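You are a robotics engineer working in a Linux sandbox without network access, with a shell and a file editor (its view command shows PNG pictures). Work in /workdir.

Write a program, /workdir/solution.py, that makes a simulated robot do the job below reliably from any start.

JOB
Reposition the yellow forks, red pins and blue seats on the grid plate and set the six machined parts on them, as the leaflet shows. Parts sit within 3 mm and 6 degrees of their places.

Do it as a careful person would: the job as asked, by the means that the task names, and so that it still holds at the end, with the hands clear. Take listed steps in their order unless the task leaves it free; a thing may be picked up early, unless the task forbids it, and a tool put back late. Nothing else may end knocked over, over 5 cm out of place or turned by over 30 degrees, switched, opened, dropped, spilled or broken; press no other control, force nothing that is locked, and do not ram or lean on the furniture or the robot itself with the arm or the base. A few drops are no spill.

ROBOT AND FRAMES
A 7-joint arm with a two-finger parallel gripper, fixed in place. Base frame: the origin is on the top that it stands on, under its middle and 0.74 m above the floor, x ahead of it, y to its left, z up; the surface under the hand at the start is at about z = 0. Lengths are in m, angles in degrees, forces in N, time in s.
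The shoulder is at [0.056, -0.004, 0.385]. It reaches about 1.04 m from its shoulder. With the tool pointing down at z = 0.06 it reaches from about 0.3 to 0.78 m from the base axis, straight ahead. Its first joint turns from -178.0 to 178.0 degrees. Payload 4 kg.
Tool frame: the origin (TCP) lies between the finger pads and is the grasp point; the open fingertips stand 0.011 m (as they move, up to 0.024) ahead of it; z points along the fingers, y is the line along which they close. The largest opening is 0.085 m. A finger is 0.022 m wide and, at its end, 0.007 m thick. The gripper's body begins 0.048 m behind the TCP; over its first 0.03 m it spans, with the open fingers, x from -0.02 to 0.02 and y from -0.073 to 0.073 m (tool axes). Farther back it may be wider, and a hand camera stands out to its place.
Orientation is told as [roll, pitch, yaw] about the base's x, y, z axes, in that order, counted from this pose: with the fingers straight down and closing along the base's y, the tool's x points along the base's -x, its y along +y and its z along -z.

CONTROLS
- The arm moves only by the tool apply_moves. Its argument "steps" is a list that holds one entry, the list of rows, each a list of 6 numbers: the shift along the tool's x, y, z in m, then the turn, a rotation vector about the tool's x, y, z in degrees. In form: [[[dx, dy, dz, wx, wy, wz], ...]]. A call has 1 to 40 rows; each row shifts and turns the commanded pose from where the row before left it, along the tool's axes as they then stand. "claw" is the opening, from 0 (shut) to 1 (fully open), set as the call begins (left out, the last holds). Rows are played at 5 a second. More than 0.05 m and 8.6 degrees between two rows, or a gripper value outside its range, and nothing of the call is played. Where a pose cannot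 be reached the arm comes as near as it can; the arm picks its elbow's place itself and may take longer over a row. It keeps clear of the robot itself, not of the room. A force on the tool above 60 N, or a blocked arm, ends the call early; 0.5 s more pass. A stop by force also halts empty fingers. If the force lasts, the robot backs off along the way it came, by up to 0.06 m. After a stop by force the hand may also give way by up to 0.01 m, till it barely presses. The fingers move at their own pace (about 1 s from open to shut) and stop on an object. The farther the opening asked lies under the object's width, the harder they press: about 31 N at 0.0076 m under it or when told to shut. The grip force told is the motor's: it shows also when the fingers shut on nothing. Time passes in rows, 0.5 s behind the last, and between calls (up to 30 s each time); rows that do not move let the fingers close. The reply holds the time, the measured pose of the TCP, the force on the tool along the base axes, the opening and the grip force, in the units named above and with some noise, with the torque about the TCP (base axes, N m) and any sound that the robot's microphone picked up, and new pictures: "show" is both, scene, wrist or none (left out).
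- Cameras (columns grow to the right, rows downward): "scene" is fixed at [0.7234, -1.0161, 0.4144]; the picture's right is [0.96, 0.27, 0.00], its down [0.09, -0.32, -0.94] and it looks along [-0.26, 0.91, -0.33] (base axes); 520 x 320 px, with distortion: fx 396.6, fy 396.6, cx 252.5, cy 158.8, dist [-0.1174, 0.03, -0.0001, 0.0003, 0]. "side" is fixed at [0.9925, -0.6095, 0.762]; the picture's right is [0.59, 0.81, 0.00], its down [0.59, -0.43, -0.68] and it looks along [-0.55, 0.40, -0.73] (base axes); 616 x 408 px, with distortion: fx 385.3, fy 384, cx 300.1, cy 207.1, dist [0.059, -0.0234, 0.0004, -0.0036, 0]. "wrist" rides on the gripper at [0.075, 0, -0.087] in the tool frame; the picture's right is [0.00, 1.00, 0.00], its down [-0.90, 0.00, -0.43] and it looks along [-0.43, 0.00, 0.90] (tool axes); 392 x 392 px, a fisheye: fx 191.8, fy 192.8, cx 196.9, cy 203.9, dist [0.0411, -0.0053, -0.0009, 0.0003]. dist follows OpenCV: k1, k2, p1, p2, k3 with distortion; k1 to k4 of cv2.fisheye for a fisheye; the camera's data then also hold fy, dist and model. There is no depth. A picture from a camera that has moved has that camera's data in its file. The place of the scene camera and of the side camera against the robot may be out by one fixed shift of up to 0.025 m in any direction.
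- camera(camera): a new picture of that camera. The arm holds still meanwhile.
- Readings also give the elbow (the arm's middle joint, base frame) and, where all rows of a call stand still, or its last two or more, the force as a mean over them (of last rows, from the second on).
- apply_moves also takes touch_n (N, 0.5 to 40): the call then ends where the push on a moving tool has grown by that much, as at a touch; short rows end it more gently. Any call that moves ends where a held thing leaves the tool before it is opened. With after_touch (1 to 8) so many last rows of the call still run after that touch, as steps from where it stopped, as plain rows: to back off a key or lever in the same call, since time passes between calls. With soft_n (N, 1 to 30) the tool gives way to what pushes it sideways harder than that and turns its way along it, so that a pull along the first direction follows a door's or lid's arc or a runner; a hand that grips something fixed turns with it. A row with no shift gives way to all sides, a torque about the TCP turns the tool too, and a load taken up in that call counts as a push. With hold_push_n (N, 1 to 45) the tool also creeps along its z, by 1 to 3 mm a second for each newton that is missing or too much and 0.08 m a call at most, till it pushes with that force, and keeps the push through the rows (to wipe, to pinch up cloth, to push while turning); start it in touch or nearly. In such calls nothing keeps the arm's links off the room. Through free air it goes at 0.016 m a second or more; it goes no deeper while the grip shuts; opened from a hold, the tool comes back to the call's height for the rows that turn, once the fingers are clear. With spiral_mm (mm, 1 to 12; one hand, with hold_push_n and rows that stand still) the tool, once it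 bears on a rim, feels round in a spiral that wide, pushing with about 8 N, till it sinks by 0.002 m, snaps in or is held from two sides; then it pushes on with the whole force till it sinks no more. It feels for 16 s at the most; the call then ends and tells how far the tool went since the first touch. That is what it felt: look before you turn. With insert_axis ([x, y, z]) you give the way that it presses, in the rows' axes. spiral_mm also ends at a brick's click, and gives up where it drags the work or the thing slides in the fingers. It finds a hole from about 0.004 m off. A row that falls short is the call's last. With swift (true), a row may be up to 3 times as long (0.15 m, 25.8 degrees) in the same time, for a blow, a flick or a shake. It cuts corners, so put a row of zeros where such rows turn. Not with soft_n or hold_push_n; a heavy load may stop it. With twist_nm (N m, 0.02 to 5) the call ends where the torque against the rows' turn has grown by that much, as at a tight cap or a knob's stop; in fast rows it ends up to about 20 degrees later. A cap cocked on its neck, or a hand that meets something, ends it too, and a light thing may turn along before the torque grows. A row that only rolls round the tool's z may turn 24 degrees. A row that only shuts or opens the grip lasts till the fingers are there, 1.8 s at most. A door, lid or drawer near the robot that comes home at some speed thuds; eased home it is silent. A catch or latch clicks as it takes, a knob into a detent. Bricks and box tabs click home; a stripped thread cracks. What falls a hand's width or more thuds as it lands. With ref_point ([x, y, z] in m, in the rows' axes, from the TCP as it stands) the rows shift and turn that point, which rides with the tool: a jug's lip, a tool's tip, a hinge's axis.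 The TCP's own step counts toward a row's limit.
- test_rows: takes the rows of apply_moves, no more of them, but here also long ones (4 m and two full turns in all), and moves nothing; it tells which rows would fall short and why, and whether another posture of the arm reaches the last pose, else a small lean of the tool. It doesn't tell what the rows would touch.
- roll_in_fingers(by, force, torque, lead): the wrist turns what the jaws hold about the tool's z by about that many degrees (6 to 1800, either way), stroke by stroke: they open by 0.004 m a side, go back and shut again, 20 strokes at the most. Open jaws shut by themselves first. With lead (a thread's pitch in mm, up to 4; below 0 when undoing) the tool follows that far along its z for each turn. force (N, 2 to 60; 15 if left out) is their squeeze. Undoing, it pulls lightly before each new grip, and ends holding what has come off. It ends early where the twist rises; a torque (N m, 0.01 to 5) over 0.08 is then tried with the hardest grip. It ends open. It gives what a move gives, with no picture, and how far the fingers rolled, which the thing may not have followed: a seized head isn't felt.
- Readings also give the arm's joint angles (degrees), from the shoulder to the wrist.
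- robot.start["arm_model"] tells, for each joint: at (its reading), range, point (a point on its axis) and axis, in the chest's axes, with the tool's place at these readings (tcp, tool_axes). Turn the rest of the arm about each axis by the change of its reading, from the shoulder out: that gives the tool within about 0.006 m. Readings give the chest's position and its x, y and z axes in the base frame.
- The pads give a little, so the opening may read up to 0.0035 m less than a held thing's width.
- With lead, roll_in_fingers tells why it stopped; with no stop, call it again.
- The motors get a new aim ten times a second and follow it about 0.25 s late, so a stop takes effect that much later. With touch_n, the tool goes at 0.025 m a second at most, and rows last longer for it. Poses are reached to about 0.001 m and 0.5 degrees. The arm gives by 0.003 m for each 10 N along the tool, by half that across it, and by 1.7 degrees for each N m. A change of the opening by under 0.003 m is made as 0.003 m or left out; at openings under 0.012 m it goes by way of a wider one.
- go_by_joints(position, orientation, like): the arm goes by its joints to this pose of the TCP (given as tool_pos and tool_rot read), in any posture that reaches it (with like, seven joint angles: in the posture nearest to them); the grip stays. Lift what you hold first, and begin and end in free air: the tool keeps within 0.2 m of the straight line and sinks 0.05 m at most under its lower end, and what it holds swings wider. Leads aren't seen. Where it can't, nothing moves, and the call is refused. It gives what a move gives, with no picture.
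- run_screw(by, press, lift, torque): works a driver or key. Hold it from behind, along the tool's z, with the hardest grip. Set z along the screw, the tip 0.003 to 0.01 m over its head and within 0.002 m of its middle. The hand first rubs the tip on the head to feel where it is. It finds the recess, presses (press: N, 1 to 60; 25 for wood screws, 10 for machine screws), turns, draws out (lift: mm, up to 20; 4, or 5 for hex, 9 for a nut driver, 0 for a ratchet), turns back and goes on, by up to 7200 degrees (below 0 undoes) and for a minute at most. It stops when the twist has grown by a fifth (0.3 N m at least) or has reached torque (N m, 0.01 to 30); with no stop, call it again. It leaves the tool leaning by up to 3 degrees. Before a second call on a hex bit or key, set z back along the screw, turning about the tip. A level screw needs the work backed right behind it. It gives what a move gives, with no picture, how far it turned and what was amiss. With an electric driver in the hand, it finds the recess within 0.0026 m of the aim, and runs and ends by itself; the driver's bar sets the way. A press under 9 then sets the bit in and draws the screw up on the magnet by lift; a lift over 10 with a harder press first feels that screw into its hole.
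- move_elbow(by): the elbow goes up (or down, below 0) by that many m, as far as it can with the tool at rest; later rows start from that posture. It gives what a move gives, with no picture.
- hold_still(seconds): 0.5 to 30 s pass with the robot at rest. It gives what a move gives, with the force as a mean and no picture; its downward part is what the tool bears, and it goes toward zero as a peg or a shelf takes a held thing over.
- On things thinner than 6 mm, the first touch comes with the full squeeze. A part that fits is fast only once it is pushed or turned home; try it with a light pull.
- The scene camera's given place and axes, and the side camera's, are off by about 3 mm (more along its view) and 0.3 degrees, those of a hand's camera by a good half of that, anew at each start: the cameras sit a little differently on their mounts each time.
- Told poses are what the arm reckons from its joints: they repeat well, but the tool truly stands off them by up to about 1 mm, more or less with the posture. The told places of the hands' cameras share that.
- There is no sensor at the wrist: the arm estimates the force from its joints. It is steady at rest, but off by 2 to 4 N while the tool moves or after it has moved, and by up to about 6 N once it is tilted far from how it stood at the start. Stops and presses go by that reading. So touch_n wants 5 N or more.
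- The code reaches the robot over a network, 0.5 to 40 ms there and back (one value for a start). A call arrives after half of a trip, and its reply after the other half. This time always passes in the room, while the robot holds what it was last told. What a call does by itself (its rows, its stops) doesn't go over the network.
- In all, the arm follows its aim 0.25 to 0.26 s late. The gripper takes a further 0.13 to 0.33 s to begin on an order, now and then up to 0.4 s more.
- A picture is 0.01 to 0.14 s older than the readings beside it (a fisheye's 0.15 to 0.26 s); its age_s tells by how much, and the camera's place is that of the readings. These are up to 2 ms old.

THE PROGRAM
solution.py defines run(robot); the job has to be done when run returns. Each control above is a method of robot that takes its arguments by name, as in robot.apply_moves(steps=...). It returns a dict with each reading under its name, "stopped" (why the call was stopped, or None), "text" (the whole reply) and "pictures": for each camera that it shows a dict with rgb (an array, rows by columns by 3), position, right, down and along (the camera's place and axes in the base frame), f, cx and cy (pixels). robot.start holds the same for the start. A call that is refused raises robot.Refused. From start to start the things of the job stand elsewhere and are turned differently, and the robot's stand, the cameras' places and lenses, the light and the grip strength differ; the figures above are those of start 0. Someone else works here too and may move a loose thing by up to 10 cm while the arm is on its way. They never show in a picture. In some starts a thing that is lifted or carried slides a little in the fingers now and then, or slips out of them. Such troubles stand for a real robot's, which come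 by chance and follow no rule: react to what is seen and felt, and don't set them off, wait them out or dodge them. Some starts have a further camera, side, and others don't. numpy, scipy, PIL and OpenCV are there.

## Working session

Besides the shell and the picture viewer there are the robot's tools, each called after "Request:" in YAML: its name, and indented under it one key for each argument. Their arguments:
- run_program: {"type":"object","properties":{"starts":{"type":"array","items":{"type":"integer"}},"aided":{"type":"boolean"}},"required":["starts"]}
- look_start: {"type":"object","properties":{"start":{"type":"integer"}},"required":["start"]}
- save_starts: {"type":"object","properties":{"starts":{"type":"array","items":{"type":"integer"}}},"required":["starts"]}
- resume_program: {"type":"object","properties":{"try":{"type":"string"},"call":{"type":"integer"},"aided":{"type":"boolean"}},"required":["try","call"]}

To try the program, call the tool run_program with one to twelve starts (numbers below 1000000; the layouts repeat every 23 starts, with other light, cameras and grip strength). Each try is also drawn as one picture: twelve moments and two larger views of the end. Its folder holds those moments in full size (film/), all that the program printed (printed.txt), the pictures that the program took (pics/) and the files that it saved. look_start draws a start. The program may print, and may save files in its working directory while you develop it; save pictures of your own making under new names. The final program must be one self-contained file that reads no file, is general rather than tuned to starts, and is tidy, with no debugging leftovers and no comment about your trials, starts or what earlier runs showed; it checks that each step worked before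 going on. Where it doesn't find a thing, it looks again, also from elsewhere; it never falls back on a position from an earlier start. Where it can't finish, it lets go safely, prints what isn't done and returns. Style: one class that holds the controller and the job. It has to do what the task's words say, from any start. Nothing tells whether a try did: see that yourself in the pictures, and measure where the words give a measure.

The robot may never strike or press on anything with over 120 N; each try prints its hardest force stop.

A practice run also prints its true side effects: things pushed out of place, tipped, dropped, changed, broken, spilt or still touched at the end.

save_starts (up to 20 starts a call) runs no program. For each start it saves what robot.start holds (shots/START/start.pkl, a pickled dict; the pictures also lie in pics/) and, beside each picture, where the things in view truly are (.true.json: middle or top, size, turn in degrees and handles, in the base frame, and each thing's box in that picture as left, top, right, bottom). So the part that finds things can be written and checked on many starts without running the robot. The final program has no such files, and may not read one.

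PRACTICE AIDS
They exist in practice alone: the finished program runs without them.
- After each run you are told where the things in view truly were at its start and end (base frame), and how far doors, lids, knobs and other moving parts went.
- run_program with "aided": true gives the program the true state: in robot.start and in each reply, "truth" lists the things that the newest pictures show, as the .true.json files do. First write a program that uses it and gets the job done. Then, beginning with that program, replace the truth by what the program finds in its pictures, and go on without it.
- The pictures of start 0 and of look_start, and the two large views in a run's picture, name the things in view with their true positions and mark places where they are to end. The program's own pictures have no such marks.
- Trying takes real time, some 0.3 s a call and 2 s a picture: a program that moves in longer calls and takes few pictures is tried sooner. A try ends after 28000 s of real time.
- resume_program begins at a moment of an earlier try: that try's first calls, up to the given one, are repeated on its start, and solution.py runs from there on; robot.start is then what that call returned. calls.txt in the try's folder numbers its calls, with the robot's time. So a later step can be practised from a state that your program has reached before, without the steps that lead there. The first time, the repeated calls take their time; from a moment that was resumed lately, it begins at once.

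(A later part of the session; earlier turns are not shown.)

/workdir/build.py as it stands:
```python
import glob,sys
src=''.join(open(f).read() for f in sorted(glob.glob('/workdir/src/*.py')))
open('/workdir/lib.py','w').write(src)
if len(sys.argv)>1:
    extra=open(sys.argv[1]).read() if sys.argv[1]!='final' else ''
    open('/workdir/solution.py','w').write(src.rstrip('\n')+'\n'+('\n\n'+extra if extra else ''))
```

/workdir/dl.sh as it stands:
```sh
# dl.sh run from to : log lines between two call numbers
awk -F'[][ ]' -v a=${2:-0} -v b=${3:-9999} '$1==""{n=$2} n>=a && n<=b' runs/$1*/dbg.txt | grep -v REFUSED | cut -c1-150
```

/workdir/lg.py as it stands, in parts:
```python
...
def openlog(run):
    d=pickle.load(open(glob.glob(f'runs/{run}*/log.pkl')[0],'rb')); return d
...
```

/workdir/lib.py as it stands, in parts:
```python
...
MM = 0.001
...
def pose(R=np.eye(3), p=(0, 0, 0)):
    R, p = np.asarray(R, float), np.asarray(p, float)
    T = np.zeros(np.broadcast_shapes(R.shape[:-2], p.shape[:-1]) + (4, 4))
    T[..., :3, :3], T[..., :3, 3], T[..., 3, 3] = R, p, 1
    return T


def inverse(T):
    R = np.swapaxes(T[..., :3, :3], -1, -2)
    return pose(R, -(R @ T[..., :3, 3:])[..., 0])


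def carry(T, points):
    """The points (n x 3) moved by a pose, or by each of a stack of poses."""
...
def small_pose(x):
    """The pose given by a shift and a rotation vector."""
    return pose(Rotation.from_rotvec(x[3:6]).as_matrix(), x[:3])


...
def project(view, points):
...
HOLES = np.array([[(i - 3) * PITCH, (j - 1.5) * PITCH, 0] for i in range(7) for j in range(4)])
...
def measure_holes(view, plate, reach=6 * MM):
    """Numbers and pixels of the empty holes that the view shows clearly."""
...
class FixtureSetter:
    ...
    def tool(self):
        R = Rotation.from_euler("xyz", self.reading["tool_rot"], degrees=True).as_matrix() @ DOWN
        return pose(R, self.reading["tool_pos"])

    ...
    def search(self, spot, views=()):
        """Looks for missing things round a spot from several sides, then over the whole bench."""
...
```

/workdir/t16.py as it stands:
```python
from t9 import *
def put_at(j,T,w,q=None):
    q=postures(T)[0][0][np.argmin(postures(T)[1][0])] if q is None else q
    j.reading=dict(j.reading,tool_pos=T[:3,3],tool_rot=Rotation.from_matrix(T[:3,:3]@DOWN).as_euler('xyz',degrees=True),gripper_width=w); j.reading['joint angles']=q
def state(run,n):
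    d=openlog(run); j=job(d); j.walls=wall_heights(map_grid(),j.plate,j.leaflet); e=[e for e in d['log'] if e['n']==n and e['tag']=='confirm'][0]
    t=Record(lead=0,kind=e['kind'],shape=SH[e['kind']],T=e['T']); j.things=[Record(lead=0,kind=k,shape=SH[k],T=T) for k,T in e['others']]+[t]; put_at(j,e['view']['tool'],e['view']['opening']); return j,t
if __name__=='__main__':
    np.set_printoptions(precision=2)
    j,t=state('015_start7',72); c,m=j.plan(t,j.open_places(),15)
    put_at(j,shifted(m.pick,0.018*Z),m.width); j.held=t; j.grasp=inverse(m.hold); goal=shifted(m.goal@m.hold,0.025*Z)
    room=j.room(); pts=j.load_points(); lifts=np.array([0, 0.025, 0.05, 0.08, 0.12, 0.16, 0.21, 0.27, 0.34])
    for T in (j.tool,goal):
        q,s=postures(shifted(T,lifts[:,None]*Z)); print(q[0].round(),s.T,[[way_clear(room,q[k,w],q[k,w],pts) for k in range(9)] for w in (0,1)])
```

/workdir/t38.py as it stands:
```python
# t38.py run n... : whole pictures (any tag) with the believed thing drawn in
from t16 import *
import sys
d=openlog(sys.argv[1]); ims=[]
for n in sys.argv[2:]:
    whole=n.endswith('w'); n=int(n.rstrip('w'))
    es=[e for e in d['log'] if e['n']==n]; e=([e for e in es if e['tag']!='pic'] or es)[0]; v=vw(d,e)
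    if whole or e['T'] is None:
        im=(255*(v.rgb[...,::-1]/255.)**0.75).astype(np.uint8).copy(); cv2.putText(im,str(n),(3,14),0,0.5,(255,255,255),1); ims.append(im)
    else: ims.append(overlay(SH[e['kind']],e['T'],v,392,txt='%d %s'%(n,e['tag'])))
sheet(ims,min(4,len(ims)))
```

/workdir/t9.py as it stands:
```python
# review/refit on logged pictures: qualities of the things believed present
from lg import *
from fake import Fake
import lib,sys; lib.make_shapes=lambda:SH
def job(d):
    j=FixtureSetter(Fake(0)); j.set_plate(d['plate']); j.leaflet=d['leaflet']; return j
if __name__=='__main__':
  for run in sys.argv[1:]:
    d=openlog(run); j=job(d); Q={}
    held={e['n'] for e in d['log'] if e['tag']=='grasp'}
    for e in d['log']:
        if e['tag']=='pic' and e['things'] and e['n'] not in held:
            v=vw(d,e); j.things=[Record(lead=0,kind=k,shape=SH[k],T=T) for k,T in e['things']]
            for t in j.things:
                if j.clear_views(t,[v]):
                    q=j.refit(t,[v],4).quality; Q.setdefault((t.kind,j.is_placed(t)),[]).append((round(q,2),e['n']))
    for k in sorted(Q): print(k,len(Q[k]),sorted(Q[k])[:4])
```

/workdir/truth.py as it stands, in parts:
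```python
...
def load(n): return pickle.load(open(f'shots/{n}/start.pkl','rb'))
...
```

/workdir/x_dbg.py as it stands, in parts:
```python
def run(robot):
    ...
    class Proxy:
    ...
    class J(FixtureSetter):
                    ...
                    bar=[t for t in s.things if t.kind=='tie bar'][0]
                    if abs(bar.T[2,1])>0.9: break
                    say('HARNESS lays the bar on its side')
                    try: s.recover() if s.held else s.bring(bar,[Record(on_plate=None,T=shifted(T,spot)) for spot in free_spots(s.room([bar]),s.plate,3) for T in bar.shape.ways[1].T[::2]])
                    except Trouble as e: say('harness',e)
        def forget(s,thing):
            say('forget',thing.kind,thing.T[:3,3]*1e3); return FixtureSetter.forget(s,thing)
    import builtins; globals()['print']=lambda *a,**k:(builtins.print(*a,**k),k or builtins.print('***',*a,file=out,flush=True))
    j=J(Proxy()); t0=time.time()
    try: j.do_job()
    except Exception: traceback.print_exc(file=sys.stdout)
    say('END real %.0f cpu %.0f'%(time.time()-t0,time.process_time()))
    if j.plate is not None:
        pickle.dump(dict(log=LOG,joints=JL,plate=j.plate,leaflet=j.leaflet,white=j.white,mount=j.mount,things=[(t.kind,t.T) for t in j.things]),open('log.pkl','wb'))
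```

```bash
cd /workdir && sh dl.sh 025_start77 20 80;  echo; sh dl.sh 025_start77 470 560 | tail -32; echo; sh dl.sh 025_start78 26 200
```

```text
[22 t49] HARNESS lays the bar on its side
[26 t85] confirm tie bar q 0.85 moved 2.8 0.2 err [ 0.6 -2.8 -0.5] tilt 0/0  
[26 t85] PICK tie bar [ 311.6 -447.8    0. ] tilt 45 w 22 open 31 -> bench tilt 45
[42 t109] lowered [ 368.9 -464.    68.4] [ 0.5  0.4 -0.3]
[43 t109] confirm tie bar q 0.88 moved 0.9 1.0 err [ 0.4 -0.8 -0.3] tilt 90/90  
[43 t109] HARNESS lays the bar on its side
[49 t121] confirm tie bar q 0.79 moved 7.1 1.6 err [ 1.2 -8.  -0.3] tilt 90/90  
[49 t121] PICK tie bar [ 380.7 -472.    53.7] tilt 38 w 15 open 25 -> bench tilt 53
[57 t135] STOP go_by_joints the held thing left the tool; the commanded pose is now the measured one
[57 t135] POSTURE [ -42.4   69.1    3.2   70.1   33.9   78.9 -141. ] [ -43.6   72.8    0.    64.5   33.2   86.7 -152.1]
[57 t140] harness the tie bar slipped
[57 t140] HARNESS lays the bar on its side
[57 t140] RECOVER tie bar 0.0
[58 t142] forget tie bar [ 380.7 -472.    53.7]
[60 t144] SEARCH ['tie bar']
[68 t154] searched; missing []
[73 t167] confirm fork q 0.71 moved 0.7 0.0 err [-0.1 -0.4 -0.2] tilt 90/90  
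[73 t167] PICK fork [ 614.7 -331.7   22. ] tilt 53 w 68 open 78 -> ['C3', 'C4'] tilt 38

[470 t897] forget nylon bush [ 803.6 -146.2   38.6]
[470 t897] SEARCH ['nylon bush']
[479 t914] searched; missing []
*** Trying again: the grip on the nylon bush failed.
[483 t924] confirm nylon bush q 0.59 moved 4.0 1.9 err [ 4.6 -1.  -0.7] tilt 180/180  
[483 t924] PICK nylon bush [ 804.6 -148.    38.6] tilt 38 w 28 open 38 -> bench tilt 59
[488 t933] forget nylon bush [ 804.6 -148.    38.6]
[488 t933] SEARCH ['nylon bush']
[497 t948] searched; missing []
*** Trying again: the grip on the nylon bush failed.
[501 t959] confirm nylon bush q 0.74 moved 0.4 2.2 err [ 0.1 -1.3 -0.7] tilt 180/180  
[501 t959] PICK nylon bush [ 801.1 -147.3   38.6] tilt 45 w 28 open 38 -> bench tilt 51
[517 t988] lowered [ 407.3 -428.7   26.6] [-0.2  0.4  2. ]
[518 t988] confirm nylon bush q 0.61 moved 5.1 0.7 err [ 4.2  4.6 -0.2] tilt 84/84  
[523 t997] confirm nylon bush q 0.62 moved 10.9 0.5 err [-1.7 -4.5 -0.2] tilt 84/84  
[523 t997] PICK nylon bush [ 403.8 -436.1   13.8] tilt 39 w 34 open 44 -> ['G4'] tilt 45
[535 t1013] grasp w 34.0 [ 0.9  0.6 -1.2] [0.1 0.2 0.1] err [ 0.5 -0.7 -2.1] tilt 0/1
[537 t1017] push True 3.9s [ 0.4 -0.3 -2. ] F [ 0.2 -2.4  1.2]
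[541 t1021] confirm nylon bush q 0.74 moved 2.2 0.6 err [0.2 0.1 0.1] tilt 0/0 PLACED 
*** All is in place.
[550 t1034] END real 1455 cpu 199

[28 t59] HARNESS lays the bar on its side
[33 t96] confirm tie bar q 0.80 moved 0.7 0.1 err [-0.6  0.3 -0.5] tilt 0/0  
[33 t96] PICK tie bar [576.4  49.3  -0. ] tilt 60 w 22 open 31 -> bench tilt 30
[46 t122] lowered [544.8  11.2  62.7] [ 0.2 -0.4  2.3]
[47 t122] confirm tie bar q 0.85 moved 0.7 1.2 err [ 0.7  0.4 -0.3] tilt 90/90  
[47 t122] HARNESS lays the bar on its side
[51 t132] confirm tie bar q 0.91 moved 0.7 1.7 err [ 0.9  1.  -0.3] tilt 90/90  
[51 t132] PICK tie bar [551.7   5.4  53.7] tilt 38 w 15 open 25 -> bench tilt 53
[56 t139] STOP apply_moves stopped in row 2: the held thing left the tool; the commanded pose is now the measured one
[56 t140] harness the tie bar slipped
[56 t140] HARNESS lays the bar on its side
[56 t140] RECOVER tie bar 0.0
[57 t142] forget tie bar [551.7   5.4  53.7]
[59 t145] SEARCH ['tie bar']
[67 t156] searched; missing []
[71 t169] confirm fork q 0.69 moved 0.3 0.1 err [-0.  -0.2 -0.2] tilt 90/90  
[71 t169] PICK fork [948.7  78.7  22. ] tilt 68 w 80 open 85 -> bench tilt 68
[75 t177] forget fork [948.7  78.7  22. ]
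[75 t177] SEARCH ['fork']
[83 t190] forget brass bush [784.2  45.5   0. ]
[83 t190] searched; missing []
*** Trying again: the grip on the fork failed.
[87 t201] confirm fork q 0.86 moved 0.7 0.5 err [-1.  -0.2 -0.7] tilt 0/0  
[87 t201] PICK fork [749.  194.6   6.5] tilt 0 w 14 open 23 -> ['A3', 'A4'] tilt 0
[95 t216] grasp w 14.1 [-0.1  0.3 -0.3] [ 0.  -0.  -0.1] err [-0.2  0.7  0.8] tilt 0/0
[97 t220] push True 4.2s [ 0.1  0.3 -0.4] F [ 0.9 -1.3  4.8]
[101 t224] confirm fork q 0.85 moved 0.6 0.4 err [-0.2  0.2 -0.2] tilt 0/0 PLACED 
[101 t224] forget fork [948.7  77.9  22. ]
[101 t224] SEARCH ['fork']
[109 t238] searched; missing []
[113 t250] confirm brass bush q 0.81 moved 0.7 1.3 err [-0.4 -0.6 -0.7] tilt 0/0  
[113 t250] PICK brass bush [854.6  57.4  -0. ] tilt 15 w 34 open 44 -> bench tilt 15
[124 t271] lowered [311.3 552.   45.8] [ 0.7 -0.2 -0.9]
[125 t271] confirm brass bush q 0.90 moved 1.0 0.2 err [-0.3 -0.3 -0.7] tilt 0/0  
[130 t284] confirm fork q 0.66 moved 4.3 0.2 err [-1.2 -0.1 -4.5] tilt 90/90  
[130 t284] PICK fork [947.7  78.5  17.9] tilt 67 w 80 open 85 -> bench tilt 68
[136 t295] STOP go_by_joints the held thing left the tool; the commanded pose is now the measured one
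[136 t295] POSTURE [ -9.   85.4   1.3  43.8  80.6 -43.7 -56.3] [-37.9  49.4   0.  106.9 132.7 -82.9 -18.6]
*** Trying again: the fork slipped.
[136 t296] RECOVER fork 0.0492
[137 t298] forget fork [947.7  78.5  17.9]
[139 t301] SEARCH ['fork']
[147 t313] searched; missing []
[152 t325] confirm fork q 0.69 moved 2.4 0.2 err [-0.1 -0.1 -2.6] tilt 90/90  
[152 t325] PICK fork [940.2  66.   19.5] tilt 60 w 80 open 85 -> bench tilt 60
[162 t345] STOP apply_moves stopped in row 3: the held thing left the tool; the commanded pose is now the measured one
*** Trying again: the fork slipped.
[162 t346] RECOVER fork 0.0403
[163 t348] forget fork [940.2  66.   19.5]
[165 t351] SEARCH ['fork']
[171 t359] searched; missing []
[175 t381] confirm fork q 0.70 moved 1.5 0.8 err [-0.  -2.  -0.2] tilt 90/90  
[177 t389] confirm fork q 0.55 moved 0.3 0.0 err [-0.2 -2.3 -0.2] tilt 90/90  
[177 t389] PICK fork [519.9  63.6  22. ] tilt 15 w 80 open 85 -> bench tilt 15
[186 t403] DROPPED fork [428.1  47.5  43. ]
*** Trying again: the fork slipped.
[186 t407] RECOVER fork 0.0799
[193 t417] lowered [474.6  53.8  48.3] [-0.8 -0.1 -4.6]
[194 t417] confirm fork q 0.55 moved 2.7 0.7 err [ 0.  -1.4 -0.2] tilt 90/90  
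[198 t432] confirm fork q 0.81 moved 0.5 0.5 err [ 0.2 -0.9 -0.2] tilt 90/90  
[198 t432] PICK fork [487.1  65.7  22. ] tilt 67 w 68 open 78 -> ['C3', 'C4'] tilt 23
```

```bash
cd /workdir && for r in 020_start9 023_start55; do echo == $r; sh dl.sh $r 0 130 | head -24; done; rm -f v/a.png; python3 t38.py 025_start78 71w 130w 71 130
```

```text
== 020_start9
[20 t60] confirm fork q 0.74 moved 4.3 2.3 err [-0.9  0.5 -0.2] tilt 90/90  
[20 t60] PICK fork [948.1  79.   22. ] tilt 67 w 80 open 85 legs 2 -> bench tilt 68
[25 t67] STOP apply_moves stopped in row 5: the held thing left the tool; the commanded pose is now the measured one
*** Trying again: the fork slipped.
[25 t69] RECOVER fork 0.0068
[26 t71] forget fork [948.1  79.   22. ]
[28 t74] SEARCH ['fork']
[34 t82] searched; missing []
[36 t90] confirm fork q 0.85 moved 1.2 0.3 err [-0.8 -0.3 -0.8] tilt 0/0  
[36 t90] PICK fork [749.1 194.5   6.5] tilt 0 w 14 open 23 legs 1 -> ['A3', 'A4'] tilt 0
[42 t100] grasp q 0.87/0.88 w 13.9 [-0.1  0.4 -0.1] [-0.1 -0.   0.1] err [ 0.1  0.7 -0.2] tilt 0/0
[44 t104] push True 3.5s [0.4 1.2 0.4] F [-0.3  0.8  6.7]
[48 t107] confirm fork q 0.82 moved 1.4 0.7 err [ 0.2 -0.1 -0.3] tilt 0/0 PLACED 
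[48 t107] forget fork [1041.1  -39.    21.7]
[48 t107] SEARCH ['fork']
[54 t120] searched; missing []
[54 t120] DRAG fork [1041.   -39.3   21.7]
*** Trying again: no grip was found for the fork.
[54 t120] DRAG fork [1041.   -39.3   21.7]
*** Trying again: no grip was found for the fork.
[54 t120] DRAG fork [1041.   -39.3   21.7]
*** Trying again: no grip was found for the fork.
[54 t120] DRAG fork [1041.   -39.3   21.7]
*** Trying again: no grip was found for the fork.
== 023_start55
[35 t79] confirm fork q 0.70 moved 1.0 0.7 err [ 0.7 -0.7 -0.2] tilt 90/90  
[35 t79] PICK fork [949.4  78.3  22. ] tilt 60 w 80 open 85 -> bench tilt 60
[51 t106] lowered [412.   53.1  22. ] [ 0.2 -0.8  2.2]
[52 t106] confirm fork q 0.64 moved 0.6 0.4 err [ 0.2  0.7 -0.2] tilt 90/90  
[57 t126] confirm fork q 0.00 moved 1.0 4.1 err [-59.5  35.5  -0.2] tilt 90/90  
[57 t126] forget fork [412.3  69.4  22. ]
[57 t126] SEARCH ['fork']
[61 t132] searched; missing []
[65 t142] confirm fork q 0.77 moved 1.3 0.5 err [ 1.   0.1 -2.4] tilt 90/90  
[65 t142] PICK fork [478.1  34.4  19.9] tilt 60 w 68 open 78 -> ['A3', 'A4'] tilt 30
[76 t159] grasp w 68.0 [ 0.4  0.4 -0.5] [0.2 0.4 0. ] err [ 1.8  0.8 -0.3] tilt 0/0
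[78 t163] push True 4.1s [ 1.2  0.3 -0.3] F [-4.2 -2.1  8. ]
[82 t167] confirm fork q 0.72 moved 1.3 0.2 err [ 0.2  0.7 -0.4] tilt 0/0 PLACED 
[86 t175] confirm fork q 0.84 moved 0.7 0.3 err [-0.9  0.4 -0.8] tilt 0/0  
[86 t175] PICK fork [749.1 195.2   6.5] tilt 0 w 14 open 23 -> ['C3', 'C4'] tilt 0
[94 t187] grasp w 14.1 [-0.2  0.4  0.2] [0.2 0.1 0.1] err [ 0.4 -0.9 -0.1] tilt 1/0
[96 t191] push True 3.8s [ 0.5 -0.7 -0.2] F [-3.5 -2.5  3.2]
[100 t195] confirm fork q 0.81 moved 0.9 0.2 err [-0.2 -0.3 -0.4] tilt 0/0 PLACED 
[104 t200] confirm pin q 0.50 moved 0.6 1.2 err [-0.4 -0.1 -0.2] tilt 90/90  lead 0.69
[106 t204] confirm pin q 0.57 moved 1.0 4.2 err [ 0.5 -0.1 -0.2] tilt 90/90  
[106 t204] PICK pin [536.3 137.   11.8] tilt 0 w 24 open 33 -> bench tilt 0
[117 t227] lowered [326.9 552.   26.4] [-0.1  0.4  0.4]
[118 t227] confirm pin q 0.53 moved 0.8 1.3 err [-1.3  0.2 -0.2] tilt 90/90  
[122 t238] confirm pin q 0.73 moved 1.6 0.7 err [ 0.   1.2 -0.2] tilt 90/90  
```

View /workdir/v/a.png

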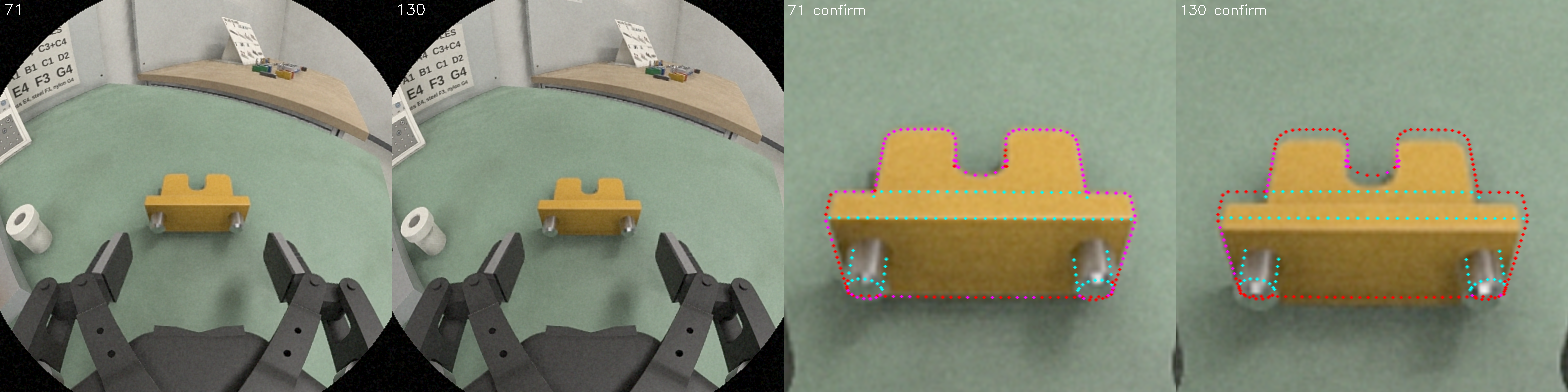

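```bash
cd /workdir && cat > t46.py <<'E'
from t16 import *
import sys
np.set_printoptions(precision=1,suppress=True)
d=openlog(sys.argv[1])
for r in d['joints']:
    if int(sys.argv[2])<=r[0]<=int(sys.argv[3]):
        a=r[2]; rows=a.get('steps',[[]])[0]
        print(r[0],r[1],len(rows),np.array(r[3]),np.array(r[4])*1e3,np.array(r[5]),np.array(r[7] or 0),(r[6] or '')[:25], np.array(rows[0])*[1e3,1e3,1e3,1,1,1] if rows else '')
E
python3 t46.py 025_start78 69 76;  python3 t46.py 025_start78 127 136; grep -E '^ *(70|71|72|73|74|129|130)[ :.]' runs/025_start78/calls.txt | cut -c1-200; python3 - <<'E'
import sys; sys.path.insert(0,'/workdir')
from t16 import *
d=openlog('025_start78')
for e in d['log']:
    if e['n'] in (71,130,152) and e['tag']=='pic':
        print(e['n'],[ (t['centre'],t.get('tilt'),t.get('yaw')) for t in e['truth'] if 'fork' in t['name']], e['view']['told'][:3,3], e['view']['told'][:3,2])
E
```

```text
69 go_by_joints 0 [  -9.7   85.9   -1.6   50.9 -108.3   41.5  135.8] [923.   61.4  67. ] [  -0.5   67.3 -146.2] [ 1.3  0.7 -1.1]  
70 apply_moves 2 [  -9.8   89.2   -1.8   48.1 -109.    41.6  137.2] [922.9  61.1  42. ] [   0.6   67.5 -145.2] [ 1.2  1.  -0.8]  [-23.    0.3   9.5  -0.1   0.2  -0.1]
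72 apply_moves 5 [  -6.7   95.7    0.3   33.6 -104.3   38.7  125.8] [954.9  82.6  26.6] [   0.1   67.7 -145.9] [ 2.3 -0.3 -0.8]  [ 0.3 -0.1  0.4 -0.1 -0.   0.3]
73 apply_moves 3 [  -5.9   97.3    1.8   29.  -101.8   37.8  120.6] [963.8  86.3  25.8] [   0.3   67.3 -145.8] [ 3.4  1.9 -1.9] stopped in row 3: the for [-0.1 -0.1  4.6  0.  -0.1  0. ]
74 apply_moves 1 [  -6.    97.4    1.7   29.  -101.9   37.9  120.8] [964.1  86.1  26.3] [   0.2   67.5 -145.8] [ 3.1  2.2 -2.6]  [0. 0. 0. 0. 0. 0.]
75 apply_moves 4 [ -10.4   88.2   -2.9   49.5 -108.8   41.2  138. ] [921.4  58.   47.6] [   0.2   67.5 -145.9] [ 2.8  0.6 -1.4]  [ -0.   -0.  -18.3   0.    0.    0. ]
76 apply_moves 3 [ -10.5   77.9   -2.9   57.3 -106.4   40.3  134.4] [921.9  57.8 132. ] [   0.2   67.5 -145.9] [ 2.3  0.9 -0.6]  [ 25.9   0.  -10.7   0.    0.   -0. ]
127 go_by_joints 0 [ 33.1  60.1   1.9  60.6  38.9  13.6 -58.7] [818.4 419.  233.5] [ -12.7   48.4 -177.2] [-0.4  0.4 -0.7]  
128 go_by_joints 0 [ -9.2  79.3   0.3  55.4  73.  -42.1 -47.6] [923.4  60.6 121.7] [   0.    67.3 -145.4] [ 1.6  2.  -0.9]  
129 apply_moves 3 [ -9.4  89.4  -0.2  47.4  70.9 -42.9 -44.3] [922.8  61.2  42.5] [  -0.2   67.7 -145.5] [ 1.8  1.5 -3.3]  [-36.7  -0.2  15.3  -0.    0.1   0. ]
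131 apply_moves 5 [ -6.4  94.9   1.9  35.   74.5 -39.3 -54.1] [951.6  81.4  26.8] [   0.4   67.2 -145.4] [ 2.  -1.4 -0.6]  [-0.1 -0.1 -2.6 -0.1 -0.4  0. ]
132 apply_moves 3 [ -5.5  97.9   4.   28.   77.4 -38.8 -60.5] [962.4  89.   22.8] [   0.3   67.3 -145.1] [ 1.   1.1 -1.2]  [0.3 0.  4.6 0.1 0.  0. ]
133 apply_moves 1 [ -5.6  98.2   4.1  27.2  77.7 -39.2 -61.5] [963.1  88.1  23.4] [  -1.2   67.5 -146.5] [ 0.8  0.6 -2.4]  [0. 0. 0. 0. 0. 0.]
134 apply_moves 2 [ -5.5  95.1   3.5  31.4  76.8 -39.  -59.5] [962.6  89.2  40.7] [  -0.3   67.4 -145.7] [ 1.9 -0.4 -4.4]  [ 8.3 -0.1 -3.4  0.   0.   0. ]
135 apply_moves 2 [ -5.4  87.3   3.5  39.4  76.9 -39.4 -59.3] [963.5  87.9  97.9] [  -0.2   67.5 -145.6] [ 2.   0.7 -4.9]  [ 24.9  -0.1 -10.4   0.    0.   -0. ]
136 go_by_joints 0 [ -9.   85.4   1.3  43.8  80.6 -43.7 -56.3] [940.2  66.5 100.4] [   0.2   67.4 -142.1] [ 1.8  1.  -2.9] the held thing left the t 
70 169.2 s camera
71 173.7 s apply_moves
72 175.1 s apply_moves
73 175.8 s apply_moves
74 177.1 s apply_moves
129 283.9 s camera
130 288.4 s apply_moves
71 [([0.75, 0.199, 0.045], 0, 0.0), ([0.98, 0.1, 0.018], 90, -56.0)] [0.8799 0.0319 0.1447] [ 0.5539  0.3737 -0.744 ]
130 [([0.424, 0.345, 0.045], 0, -90.0), ([0.98, 0.1, 0.018], 90, -55.0)] [0.8799 0.0313 0.1441] [ 0.551   0.3832 -0.7413]
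152 [([0.424, 0.345, 0.045], 0, -90.0), ([0.971, 0.088, 0.018], 90, -54.0)] [0.8845 0.0255 0.1676] [ 0.4568  0.3321 -0.8253]
```

```bash
cd /workdir && cat > t47.py <<'E'
# camera offset (from the plate's holes) against the last move before each picture
from t16 import *
import sys
rows=[]
for g in sorted(glob.glob('runs/025_*/log.pkl'))[:7]:
    d=pickle.load(open(g,'rb')); J={r[0]:r for r in d['joints']}
    for e in d['log']:
        if e['tag']!='pic' or e['n']-1 not in J or e['n']<35: continue
        r=J[e['n']-1]
        if r[1]!='apply_moves': continue
        v=Record(**e['view']); v.T=v.told@d['mount']; n,px=measure_holes(v,d['plate'],4*MM)
        if len(n)<10: continue
        piv=pose(p=HOLES[n].mean(0))
        f=lambda x:(project(v,carry(d['plate']@piv@small_pose(x)@inverse(piv),HOLES[n]))-px).ravel()
        x=least_squares(f,np.zeros(6),loss='soft_l1',f_scale=0.3).x
        R=v.tool[:3,:3]; mv=np.array(r[2]['steps'][0])[:,:3]@R.T
        rows.append([len(mv),mv[-2,2]*1e3 if len(mv)>1 else 0,mv[:,2].sum()*1e3,*(d['plate'][:3,:3]@x[:3]*1e3),np.sign(r[3][5]),np.degrees(np.linalg.norm(x[3:])),np.hypot(*v.tool[:2,3])])
A=np.array(rows); np.set_printoptions(precision=2,suppress=True)
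for lo,hi in ((-50,-33),(-33,-25),(-25,-15),(-15,-5),(-5,5),(5,50)):
    for s in (1,-1):
        B=A[(A[:,1]>lo)&(A[:,1]<=hi)&(A[:,6]==s)]
        if len(B): print(lo,hi,s,len(B),B[:,3:6].mean(0),B[:,3:6].std(0),'rot %.2f'%B[:,7].mean())
E
export OMP_NUM_THREADS=1 OPENBLAS_NUM_THREADS=1; python3 t47.py
```

```text
-50 -33 1 2 [-0.12 -0.37  0.66] [0.06 0.31 0.23] rot 0.35
-50 -33 -1 4 [-0.38  0.03 -0.02] [0.43 0.33 0.32] rot 0.22
-33 -25 1 12 [-0.48 -0.28  0.03] [0.46 0.56 0.64] rot 0.18
-33 -25 -1 12 [-0.02 -0.07  0.03] [0.37 0.45 0.43] rot 0.20
-25 -15 1 16 [-0.27 -0.13  0.13] [0.56 0.42 0.51] rot 0.20
-25 -15 -1 6 [-0.36  0.    0.03] [0.3  0.35 0.52] rot 0.16
-5 5 1 289 [-0.12 -0.05 -0.06] [0.36 0.32 0.29] rot 0.21
-5 5 -1 8 [-0.09 -0.   -0.06] [0.38 0.19 0.39] rot 0.23
5 50 1 27 [-0.24  0.06  0.15] [0.39 0.47 0.38] rot 0.17
5 50 -1 13 [-0.16  0.07 -0.02] [0.46 0.21 0.38] rot 0.15
```

```bash
cd /workdir && cat > t48.py <<'E'
# real slips per kind of grip
import glob,re,collections
C=collections.defaultdict(lambda:[0,0,0,0])
for g in sorted(glob.glob('runs/0[2-9]*_*/dbg.txt')):
    cur=None; inj=False
    for l in open(g):
        m=re.search(r'PICK (.*?) \[.*tilt (\d+) w (\d+)',l)
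        if m: cur=(m[1],int(m[3]),'steep' if int(m[2])<30 else 'flat'); C[cur][0]+=1; inj=False
        elif 'DROPPED' in l: inj=True
        elif 'slipped' in l and cur and not inj: C[cur][1]+=1; cur=None
        elif 'grip on' in l and cur: C[cur][2]+=1; cur=None
        elif 'push False' in l and cur: C[cur][3]+=1
for k in sorted(C): print(k,'picks %d slips %d failed grips %d failed pushes %d'%tuple(C[k]))
E
python3 t48.py; grep -h "w 80" runs/02*/dbg.txt | cut -c1-110
```

```text
('brass bush', 34, 'steep') picks 43 slips 3 failed grips 1 failed pushes 0
('fork', 14, 'flat') picks 3 slips 0 failed grips 0 failed pushes 0
('fork', 14, 'steep') picks 33 slips 1 failed grips 0 failed pushes 1
('fork', 68, 'flat') picks 57 slips 6 failed grips 4 failed pushes 1
('fork', 68, 'steep') picks 70 slips 2 failed grips 4 failed pushes 2
('fork', 80, 'flat') picks 6 slips 3 failed grips 2 failed pushes 0
('fork', 80, 'steep') picks 5 slips 0 failed grips 0 failed pushes 0
('nylon bush', 28, 'flat') picks 3 slips 0 failed grips 2 failed pushes 0
('nylon bush', 34, 'flat') picks 17 slips 2 failed grips 0 failed pushes 0
('nylon bush', 34, 'steep') picks 26 slips 1 failed grips 0 failed pushes 0
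('pillow block', 32, 'flat') picks 9 slips 1 failed grips 0 failed pushes 0
('pillow block', 32, 'steep') picks 31 slips 2 failed grips 0 failed pushes 0
('pillow block', 36, 'flat') picks 9 slips 0 failed grips 1 failed pushes 0
('pillow block', 36, 'steep') picks 2 slips 0 failed grips 0 failed pushes 0
('pin', 24, 'flat') picks 13 slips 0 failed grips 0 failed pushes 1
('pin', 24, 'steep') picks 227 slips 12 failed grips 3 failed pushes 1
('pin', 46, 'steep') picks 9 slips 0 failed grips 0 failed pushes 0
('seat', 38, 'flat') picks 62 slips 2 failed grips 0 failed pushes 4
('seat', 38, 'steep') picks 115 slips 3 failed grips 2 failed pushes 0
('shaft', 24, 'flat') picks 14 slips 2 failed grips 0 failed pushes 0
('shaft', 28, 'flat') picks 3 slips 0 failed grips 0 failed pushes 0
('shaft', 28, 'steep') picks 32 slips 2 failed grips 0 failed pushes 0
('steel bush', 28, 'flat') picks 5 slips 0 failed grips 3 failed pushes 0
('steel bush', 34, 'flat') picks 15 slips 0 failed grips 0 failed pushes 0
('steel bush', 34, 'steep') picks 28 slips 0 failed grips 0 failed pushes 1
('tie bar', 15, 'flat') picks 10 slips 2 failed grips 0 failed pushes 0
('tie bar', 22, 'flat') picks 24 slips 1 failed grips 0 failed pushes 0
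('tie bar', 22, 'steep') picks 27 slips 3 failed grips 0 failed pushes 0
[20 t60] PICK fork [948.1  79.   22. ] tilt 67 w 80 open 85 legs 2 -> bench tilt 68
[27 t67] PICK fork [444.5 387.   22. ] tilt 0 w 80 open 85 -> bench tilt 0
[172 t389] PICK fork [218.1  53.5  21.7] tilt 52 w 80 open 85 -> bench tilt 52
[24 t72] PICK fork [540.7 107.9  22. ] tilt 0 w 80 open 85 -> bench tilt 0
[35 t79] PICK fork [949.4  78.3  22. ] tilt 60 w 80 open 85 -> bench tilt 60
[28 t78] PICK fork [542.  106.6  22. ] tilt 0 w 80 open 85 -> bench tilt 0
[35 t79] PICK fork [444.6 386.8  22. ] tilt 0 w 80 open 85 -> bench tilt 0
[71 t169] PICK fork [948.7  78.7  22. ] tilt 68 w 80 open 85 -> bench tilt 68
[130 t284] PICK fork [947.7  78.5  17.9] tilt 67 w 80 open 85 -> bench tilt 68
[152 t325] PICK fork [940.2  66.   19.5] tilt 60 w 80 open 85 -> bench tilt 60
[177 t389] PICK fork [519.9  63.6  22. ] tilt 15 w 80 open 85 -> bench tilt 15
```

```bash
cd /workdir && python3 - <<'E'
s=open('x_dbg.py').read()
s=s.replace("    j=J(Proxy()); t0=time.time()","    j=J(Proxy()); t0=time.time(); ONLY=0\n    if ONLY: j.steps=j.steps[:ONLY]; j.inspect=lambda:None")
open('x_dbg.py','w').write(s)
E
sed 's/ONLY=0/ONLY=1/' x_dbg.py > x_part.py; python3 build.py x_part.py
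```

```text
(no output)
```

Request:
run_program:
  starts: [101,124,147,170,193,216]
  aided: true

```text
start 101: the program ran to its end; ended at 208 s after 85 calls; force stops 0; side effects: none; picture: runs/026_start101/film.png
truly, at the start (base frame, m): yellow fork middle [0.75, 0.199, 0.045], turned 0.0 degrees; yellow fork middle [0.98, 0.1, 0.018], turned -56.0 degrees; red locating pin middle [0.311, 0.239, 0.024], turned -14.0 degrees; red locating pin middle [0.316, 0.158, 0.024], turned 7.0 degrees; red locating pin middle [0.532, 0.114, 0.012], turned 175.0 degrees; red locating pin middle [0.643, 0.124, 0.024], turned 92.0 degrees; blue seat middle [0.578, 0.429, 0.018], turned 40.0 degrees; blue seat middle [0.196, 0.391, 0.018], turned -12.0 degrees; blue seat middle [0.738, 0.446, 0.019], turned 6.0 degrees; brass shaft middle [0.218, 0.256, 0.012], turned -168.0 degrees; pillow block middle [0.299, 0.384, 0.022], turned -145.0 degrees; black tie bar middle [0.577, 0.049, 0.008], turned -61.0 degrees; brass bush middle [0.785, 0.046, 0.02], turned 150.0 degrees; steel bush middle [0.671, 0.075, 0.02], turned 81.0 degrees; nylon bush middle [0.855, 0.204, 0.02], turned 170.0 degrees
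truly, at the end (base frame, m): yellow fork middle [0.536, 0.346, 0.045], turned 90.0 degrees; yellow fork middle [0.424, 0.345, 0.045], turned -90.0 degrees; red locating pin middle [0.311, 0.239, 0.024], turned -14.0 degrees; red locating pin middle [0.316, 0.158, 0.024], turned 7.0 degrees; red locating pin middle [0.532, 0.114, 0.012], turned 175.0 degrees; red locating pin middle [0.643, 0.124, 0.024], turned 92.0 degrees; blue seat middle [0.578, 0.429, 0.018], turned 40.0 degrees; blue seat middle [0.196, 0.391, 0.018], turned -12.0 degrees; blue seat middle [0.738, 0.446, 0.019], turned 6.0 degrees; brass shaft middle [0.218, 0.256, 0.012], turned -168.0 degrees; pillow block middle [0.299, 0.384, 0.022], turned -145.0 degrees; black tie bar middle [0.577, 0.049, 0.008], turned -61.0 degrees; brass bush middle [0.785, 0.046, 0.02], turned 150.0 degrees; steel bush middle [0.671, 0.075, 0.02], turned 81.0 degrees; nylon bush middle [0.855, 0.204, 0.02], turned 170.0 degrees; leaflet middle [0.726, 0.591, 0.133], turned -2.0 degrees
Not done: pin at A1, pin at B1, pin at C1, pin at D2, seat at E4, seat at F3, seat at G4, pillow block at A1-B1, tie bar at C1-D2, shaft at A3-C4, brass bush at E4, steel bush at F3, nylon bush at G4

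start 124: the program ran to its end; ended at 204 s after 85 calls; force stops 0; side effects: none; picture: runs/026_start124/film.png
truly, at the start (base frame, m): yellow fork middle [0.75, 0.199, 0.045], turned 0.0 degrees; yellow fork middle [0.98, 0.1, 0.018], turned -56.0 degrees; red locating pin middle [0.311, 0.239, 0.024], turned -14.0 degrees; red locating pin middle [0.316, 0.158, 0.024], turned 7.0 degrees; red locating pin middle [0.532, 0.114, 0.012], turned 175.0 degrees; red locating pin middle [0.643, 0.124, 0.024], turned 92.0 degrees; blue seat middle [0.578, 0.429, 0.018], turned 40.0 degrees; blue seat middle [0.196, 0.391, 0.018], turned -12.0 degrees; blue seat middle [0.738, 0.446, 0.019], turned 6.0 degrees; brass shaft middle [0.218, 0.256, 0.012], turned -168.0 degrees; pillow block middle [0.299, 0.384, 0.022], turned -145.0 degrees; black tie bar middle [0.577, 0.049, 0.008], turned -61.0 degrees; brass bush middle [0.785, 0.046, 0.02], turned 150.0 degrees; steel bush middle [0.671, 0.075, 0.02], turned 81.0 degrees; nylon bush middle [0.855, 0.204, 0.02], turned 170.0 degrees
truly, at the end (base frame, m): yellow fork middle [0.536, 0.346, 0.045], turned 90.0 degrees; yellow fork middle [0.424, 0.345, 0.045], turned -90.0 degrees; red locating pin middle [0.311, 0.239, 0.024], turned -14.0 degrees; red locating pin middle [0.316, 0.158, 0.024], turned 7.0 degrees; red locating pin middle [0.532, 0.114, 0.012], turned 175.0 degrees; red locating pin middle [0.643, 0.124, 0.024], turned 92.0 degrees; blue seat middle [0.578, 0.429, 0.018], turned 40.0 degrees; blue seat middle [0.196, 0.391, 0.018], turned -12.0 degrees; blue seat middle [0.738, 0.446, 0.019], turned 6.0 degrees; brass shaft middle [0.218, 0.256, 0.012], turned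 -168.0 degrees; pillow block middle [0.299, 0.384, 0.022], turned -145.0 degrees; black tie bar middle [0.577, 0.049, 0.008], turned -61.0 degrees; brass bush middle [0.785, 0.046, 0.02], turned 150.0 degrees; steel bush middle [0.671, 0.075, 0.02], turned 81.0 degrees; nylon bush middle [0.855, 0.204, 0.02], turned 170.0 degrees; leaflet middle [0.726, 0.591, 0.133], turned -2.0 degrees
Not done: pin at A1, pin at B1, pin at C1, pin at D2, seat at E4, seat at F3, seat at G4, pillow block at A1-B1, tie bar at C1-D2, shaft at A3-C4, brass bush at E4, steel bush at F3, nylon bush at G4

start 147: the program ran to its end; ended at 208 s after 90 calls; force stops 0; side effects: none; picture: runs/026_start147/film.png
truly, at the start (base frame, m): yellow fork middle [0.75, 0.199, 0.045], turned 0.0 degrees; yellow fork middle [0.98, 0.1, 0.018], turned -56.0 degrees; red locating pin middle [0.311, 0.239, 0.024], turned -14.0 degrees; red locating pin middle [0.316, 0.158, 0.024], turned 7.0 degrees; red locating pin middle [0.532, 0.114, 0.012], turned 175.0 degrees; red locating pin middle [0.643, 0.124, 0.024], turned 92.0 degrees; blue seat middle [0.578, 0.429, 0.018], turned 40.0 degrees; blue seat middle [0.196, 0.391, 0.018], turned -12.0 degrees; blue seat middle [0.738, 0.446, 0.019], turned 6.0 degrees; brass shaft middle [0.218, 0.256, 0.012], turned -168.0 degrees; pillow block middle [0.299, 0.384, 0.022], turned -145.0 degrees; black tie bar middle [0.577, 0.049, 0.008], turned -61.0 degrees; brass bush middle [0.785, 0.046, 0.02], turned 150.0 degrees; steel bush middle [0.671, 0.075, 0.02], turned 81.0 degrees; nylon bush middle [0.855, 0.204, 0.02], turned 170.0 degrees; leaflet middle [0.726, 0.591, 0.133], turned -2.0 degrees
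truly, at the end (base frame, m): yellow fork middle [0.536, 0.346, 0.045], turned 90.0 degrees; yellow fork middle [0.424, 0.345, 0.045], turned -90.0 degrees; red locating pin middle [0.311, 0.239, 0.024], turned -14.0 degrees; red locating pin middle [0.316, 0.158, 0.024], turned 7.0 degrees; red locating pin middle [0.532, 0.114, 0.012], turned 175.0 degrees; red locating pin middle [0.643, 0.124, 0.024], turned 92.0 degrees; blue seat middle [0.578, 0.429, 0.018], turned 40.0 degrees; blue seat middle [0.196, 0.391, 0.018], turned -12.0 degrees; blue seat middle [0.738, 0.446, 0.019], turned 6.0 degrees; brass shaft middle [0.218, 0.256, 0.012], turned -168.0 degrees; pillow block middle [0.299, 0.384, 0.022], turned -145.0 degrees; black tie bar middle [0.577, 0.049, 0.008], turned -61.0 degrees; brass bush middle [0.785, 0.046, 0.02], turned 150.0 degrees; steel bush middle [0.671, 0.075, 0.02], turned 81.0 degrees; nylon bush middle [0.855, 0.204, 0.02], turned 170.0 degrees; leaflet middle [0.726, 0.591, 0.133], turned -2.0 degrees
Not done: pin at A1, pin at B1, pin at C1, pin at D2, seat at E4, seat at F3, seat at G4, pillow block at A1-B1, tie bar at C1-D2, shaft at A3-C4, brass bush at E4, steel bush at F3, nylon bush at G4

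start 170: the program ran to its end; ended at 200 s after 84 calls; force stops 0; side effects: none; picture: runs/026_start170/film.png
truly, at the start (base frame, m): yellow fork middle [0.75, 0.199, 0.045], turned 0.0 degrees; yellow fork middle [0.98, 0.1, 0.018], turned -56.0 degrees; red locating pin middle [0.311, 0.239, 0.024], turned -14.0 degrees; red locating pin middle [0.316, 0.158, 0.024], turned 7.0 degrees; red locating pin middle [0.532, 0.114, 0.012], turned 175.0 degrees; red locating pin middle [0.643, 0.124, 0.024], turned 92.0 degrees; blue seat middle [0.578, 0.429, 0.018], turned 40.0 degrees; blue seat middle [0.196, 0.391, 0.018], turned -12.0 degrees; blue seat middle [0.738, 0.446, 0.019], turned 6.0 degrees; brass shaft middle [0.218, 0.256, 0.012], turned -168.0 degrees; pillow block middle [0.299, 0.384, 0.022], turned -145.0 degrees; black tie bar middle [0.577, 0.049, 0.008], turned -61.0 degrees; brass bush middle [0.785, 0.046, 0.02], turned 150.0 degrees; steel bush middle [0.671, 0.075, 0.02], turned 81.0 degrees; nylon bush middle [0.855, 0.204, 0.02], turned 170.0 degrees
truly, at the end (base frame, m): yellow fork middle [0.536, 0.346, 0.045], turned 90.0 degrees; yellow fork middle [0.424, 0.345, 0.045], turned -90.0 degrees; red locating pin middle [0.311, 0.239, 0.024], turned -14.0 degrees; red locating pin middle [0.316, 0.158, 0.024], turned 7.0 degrees; red locating pin middle [0.532, 0.114, 0.012], turned 175.0 degrees; red locating pin middle [0.643, 0.124, 0.024], turned 92.0 degrees; blue seat middle [0.578, 0.429, 0.018], turned 40.0 degrees; blue seat middle [0.196, 0.391, 0.018], turned -12.0 degrees; blue seat middle [0.738, 0.446, 0.019], turned 6.0 degrees; brass shaft middle [0.218, 0.256, 0.012], turned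 -168.0 degrees; pillow block middle [0.299, 0.384, 0.022], turned -145.0 degrees; black tie bar middle [0.577, 0.049, 0.008], turned -61.0 degrees; brass bush middle [0.785, 0.046, 0.02], turned 150.0 degrees; steel bush middle [0.671, 0.075, 0.02], turned 81.0 degrees; nylon bush middle [0.855, 0.204, 0.02], turned 170.0 degrees; leaflet middle [0.726, 0.591, 0.133], turned -2.0 degrees
Not done: pin at A1, pin at B1, pin at C1, pin at D2, seat at E4, seat at F3, seat at G4, pillow block at A1-B1, tie bar at C1-D2, shaft at A3-C4, brass bush at E4, steel bush at F3, nylon bush at G4

start 193: the program ran to its end; ended at 338 s after 147 calls; force stops 0; side effects: none; picture: runs/026_start193/film.png
truly, at the start (base frame, m): yellow fork middle [0.75, 0.199, 0.045], turned 0.0 degrees; yellow fork middle [0.98, 0.1, 0.018], turned -56.0 degrees; red locating pin middle [0.311, 0.239, 0.024], turned -14.0 degrees; red locating pin middle [0.316, 0.158, 0.024], turned 7.0 degrees; red locating pin middle [0.532, 0.114, 0.012], turned 175.0 degrees; red locating pin middle [0.643, 0.124, 0.024], turned 92.0 degrees; blue seat middle [0.578, 0.429, 0.018], turned 40.0 degrees; blue seat middle [0.196, 0.391, 0.018], turned -12.0 degrees; blue seat middle [0.738, 0.446, 0.019], turned 6.0 degrees; brass shaft middle [0.218, 0.256, 0.012], turned -168.0 degrees; pillow block middle [0.299, 0.384, 0.022], turned -145.0 degrees; black tie bar middle [0.577, 0.049, 0.008], turned -61.0 degrees; brass bush middle [0.785, 0.046, 0.02], turned 150.0 degrees; steel bush middle [0.671, 0.075, 0.02], turned 81.0 degrees; nylon bush middle [0.855, 0.204, 0.02], turned 170.0 degrees
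truly, at the end (base frame, m): yellow fork middle [0.536, 0.345, 0.045], turned 90.0 degrees; yellow fork middle [0.424, 0.345, 0.045], turned -90.0 degrees; red locating pin middle [0.311, 0.239, 0.024], turned -14.0 degrees; red locating pin middle [0.316, 0.158, 0.024], turned 7.0 degrees; red locating pin middle [0.532, 0.114, 0.012], turned 175.0 degrees; red locating pin middle [0.643, 0.124, 0.024], turned 92.0 degrees; blue seat middle [0.578, 0.429, 0.018], turned 40.0 degrees; blue seat middle [0.196, 0.391, 0.018], turned -12.0 degrees; blue seat middle [0.738, 0.446, 0.019], turned 6.0 degrees; brass shaft middle [0.218, 0.256, 0.012], turned -168.0 degrees; pillow block middle [0.299, 0.384, 0.022], turned -145.0 degrees; black tie bar middle [0.577, 0.049, 0.008], turned -61.0 degrees; brass bush middle [0.785, 0.046, 0.02], turned 150.0 degrees; steel bush middle [0.671, 0.075, 0.02], turned 81.0 degrees; nylon bush middle [0.855, 0.204, 0.02], turned 170.0 degrees; leaflet middle [0.726, 0.591, 0.133], turned -2.0 degrees
Trying again: the fork slipped.
Trying again: the fork slipped.
Not done: pin at A1, pin at B1, pin at C1, pin at D2, seat at E4, seat at F3, seat at G4, pillow block at A1-B1, tie bar at C1-D2, shaft at A3-C4, brass bush at E4, steel bush at F3, nylon bush at G4

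start 216: the program ran to its end; ended at 252 s after 109 calls; force stops 0; side effects: none; picture: runs/026_start216/film.png
truly, at the start (base frame, m): yellow fork middle [0.75, 0.199, 0.045], turned 0.0 degrees; yellow fork middle [0.98, 0.1, 0.018], turned -56.0 degrees; red locating pin middle [0.311, 0.239, 0.024], turned -14.0 degrees; red locating pin middle [0.316, 0.158, 0.024], turned 7.0 degrees; red locating pin middle [0.532, 0.114, 0.012], turned 175.0 degrees; red locating pin middle [0.643, 0.124, 0.024], turned 92.0 degrees; blue seat middle [0.578, 0.429, 0.018], turned 40.0 degrees; blue seat middle [0.196, 0.391, 0.018], turned -12.0 degrees; blue seat middle [0.738, 0.446, 0.019], turned 6.0 degrees; brass shaft middle [0.218, 0.256, 0.012], turned -168.0 degrees; pillow block middle [0.299, 0.384, 0.022], turned -145.0 degrees; black tie bar middle [0.577, 0.049, 0.008], turned -61.0 degrees; brass bush middle [0.785, 0.046, 0.02], turned 150.0 degrees; steel bush middle [0.671, 0.075, 0.02], turned 81.0 degrees; nylon bush middle [0.855, 0.204, 0.02], turned 170.0 degrees
truly, at the end (base frame, m): yellow fork middle [0.536, 0.346, 0.045], turned 90.0 degrees; yellow fork middle [0.424, 0.345, 0.045], turned -90.0 degrees; red locating pin middle [0.311, 0.239, 0.024], turned -14.0 degrees; red locating pin middle [0.316, 0.158, 0.024], turned 7.0 degrees; red locating pin middle [0.532, 0.114, 0.012], turned 175.0 degrees; red locating pin middle [0.643, 0.124, 0.024], turned 92.0 degrees; blue seat middle [0.578, 0.429, 0.018], turned 40.0 degrees; blue seat middle [0.196, 0.391, 0.018], turned -12.0 degrees; blue seat middle [0.738, 0.446, 0.019], turned 6.0 degrees; brass shaft middle [0.218, 0.256, 0.012], turned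 -168.0 degrees; pillow block middle [0.299, 0.384, 0.022], turned -145.0 degrees; black tie bar middle [0.577, 0.049, 0.008], turned -61.0 degrees; brass bush middle [0.785, 0.046, 0.02], turned 150.0 degrees; steel bush middle [0.671, 0.075, 0.02], turned 81.0 degrees; nylon bush middle [0.855, 0.204, 0.02], turned 170.0 degrees; leaflet middle [0.726, 0.591, 0.133], turned -2.0 degrees
Trying again: the fork slipped.
Not done: pin at A1, pin at B1, pin at C1, pin at D2, seat at E4, seat at F3, seat at G4, pillow block at A1-B1, tie bar at C1-D2, shaft at A3-C4, brass bush at E4, steel bush at F3, nylon bush at G4
```

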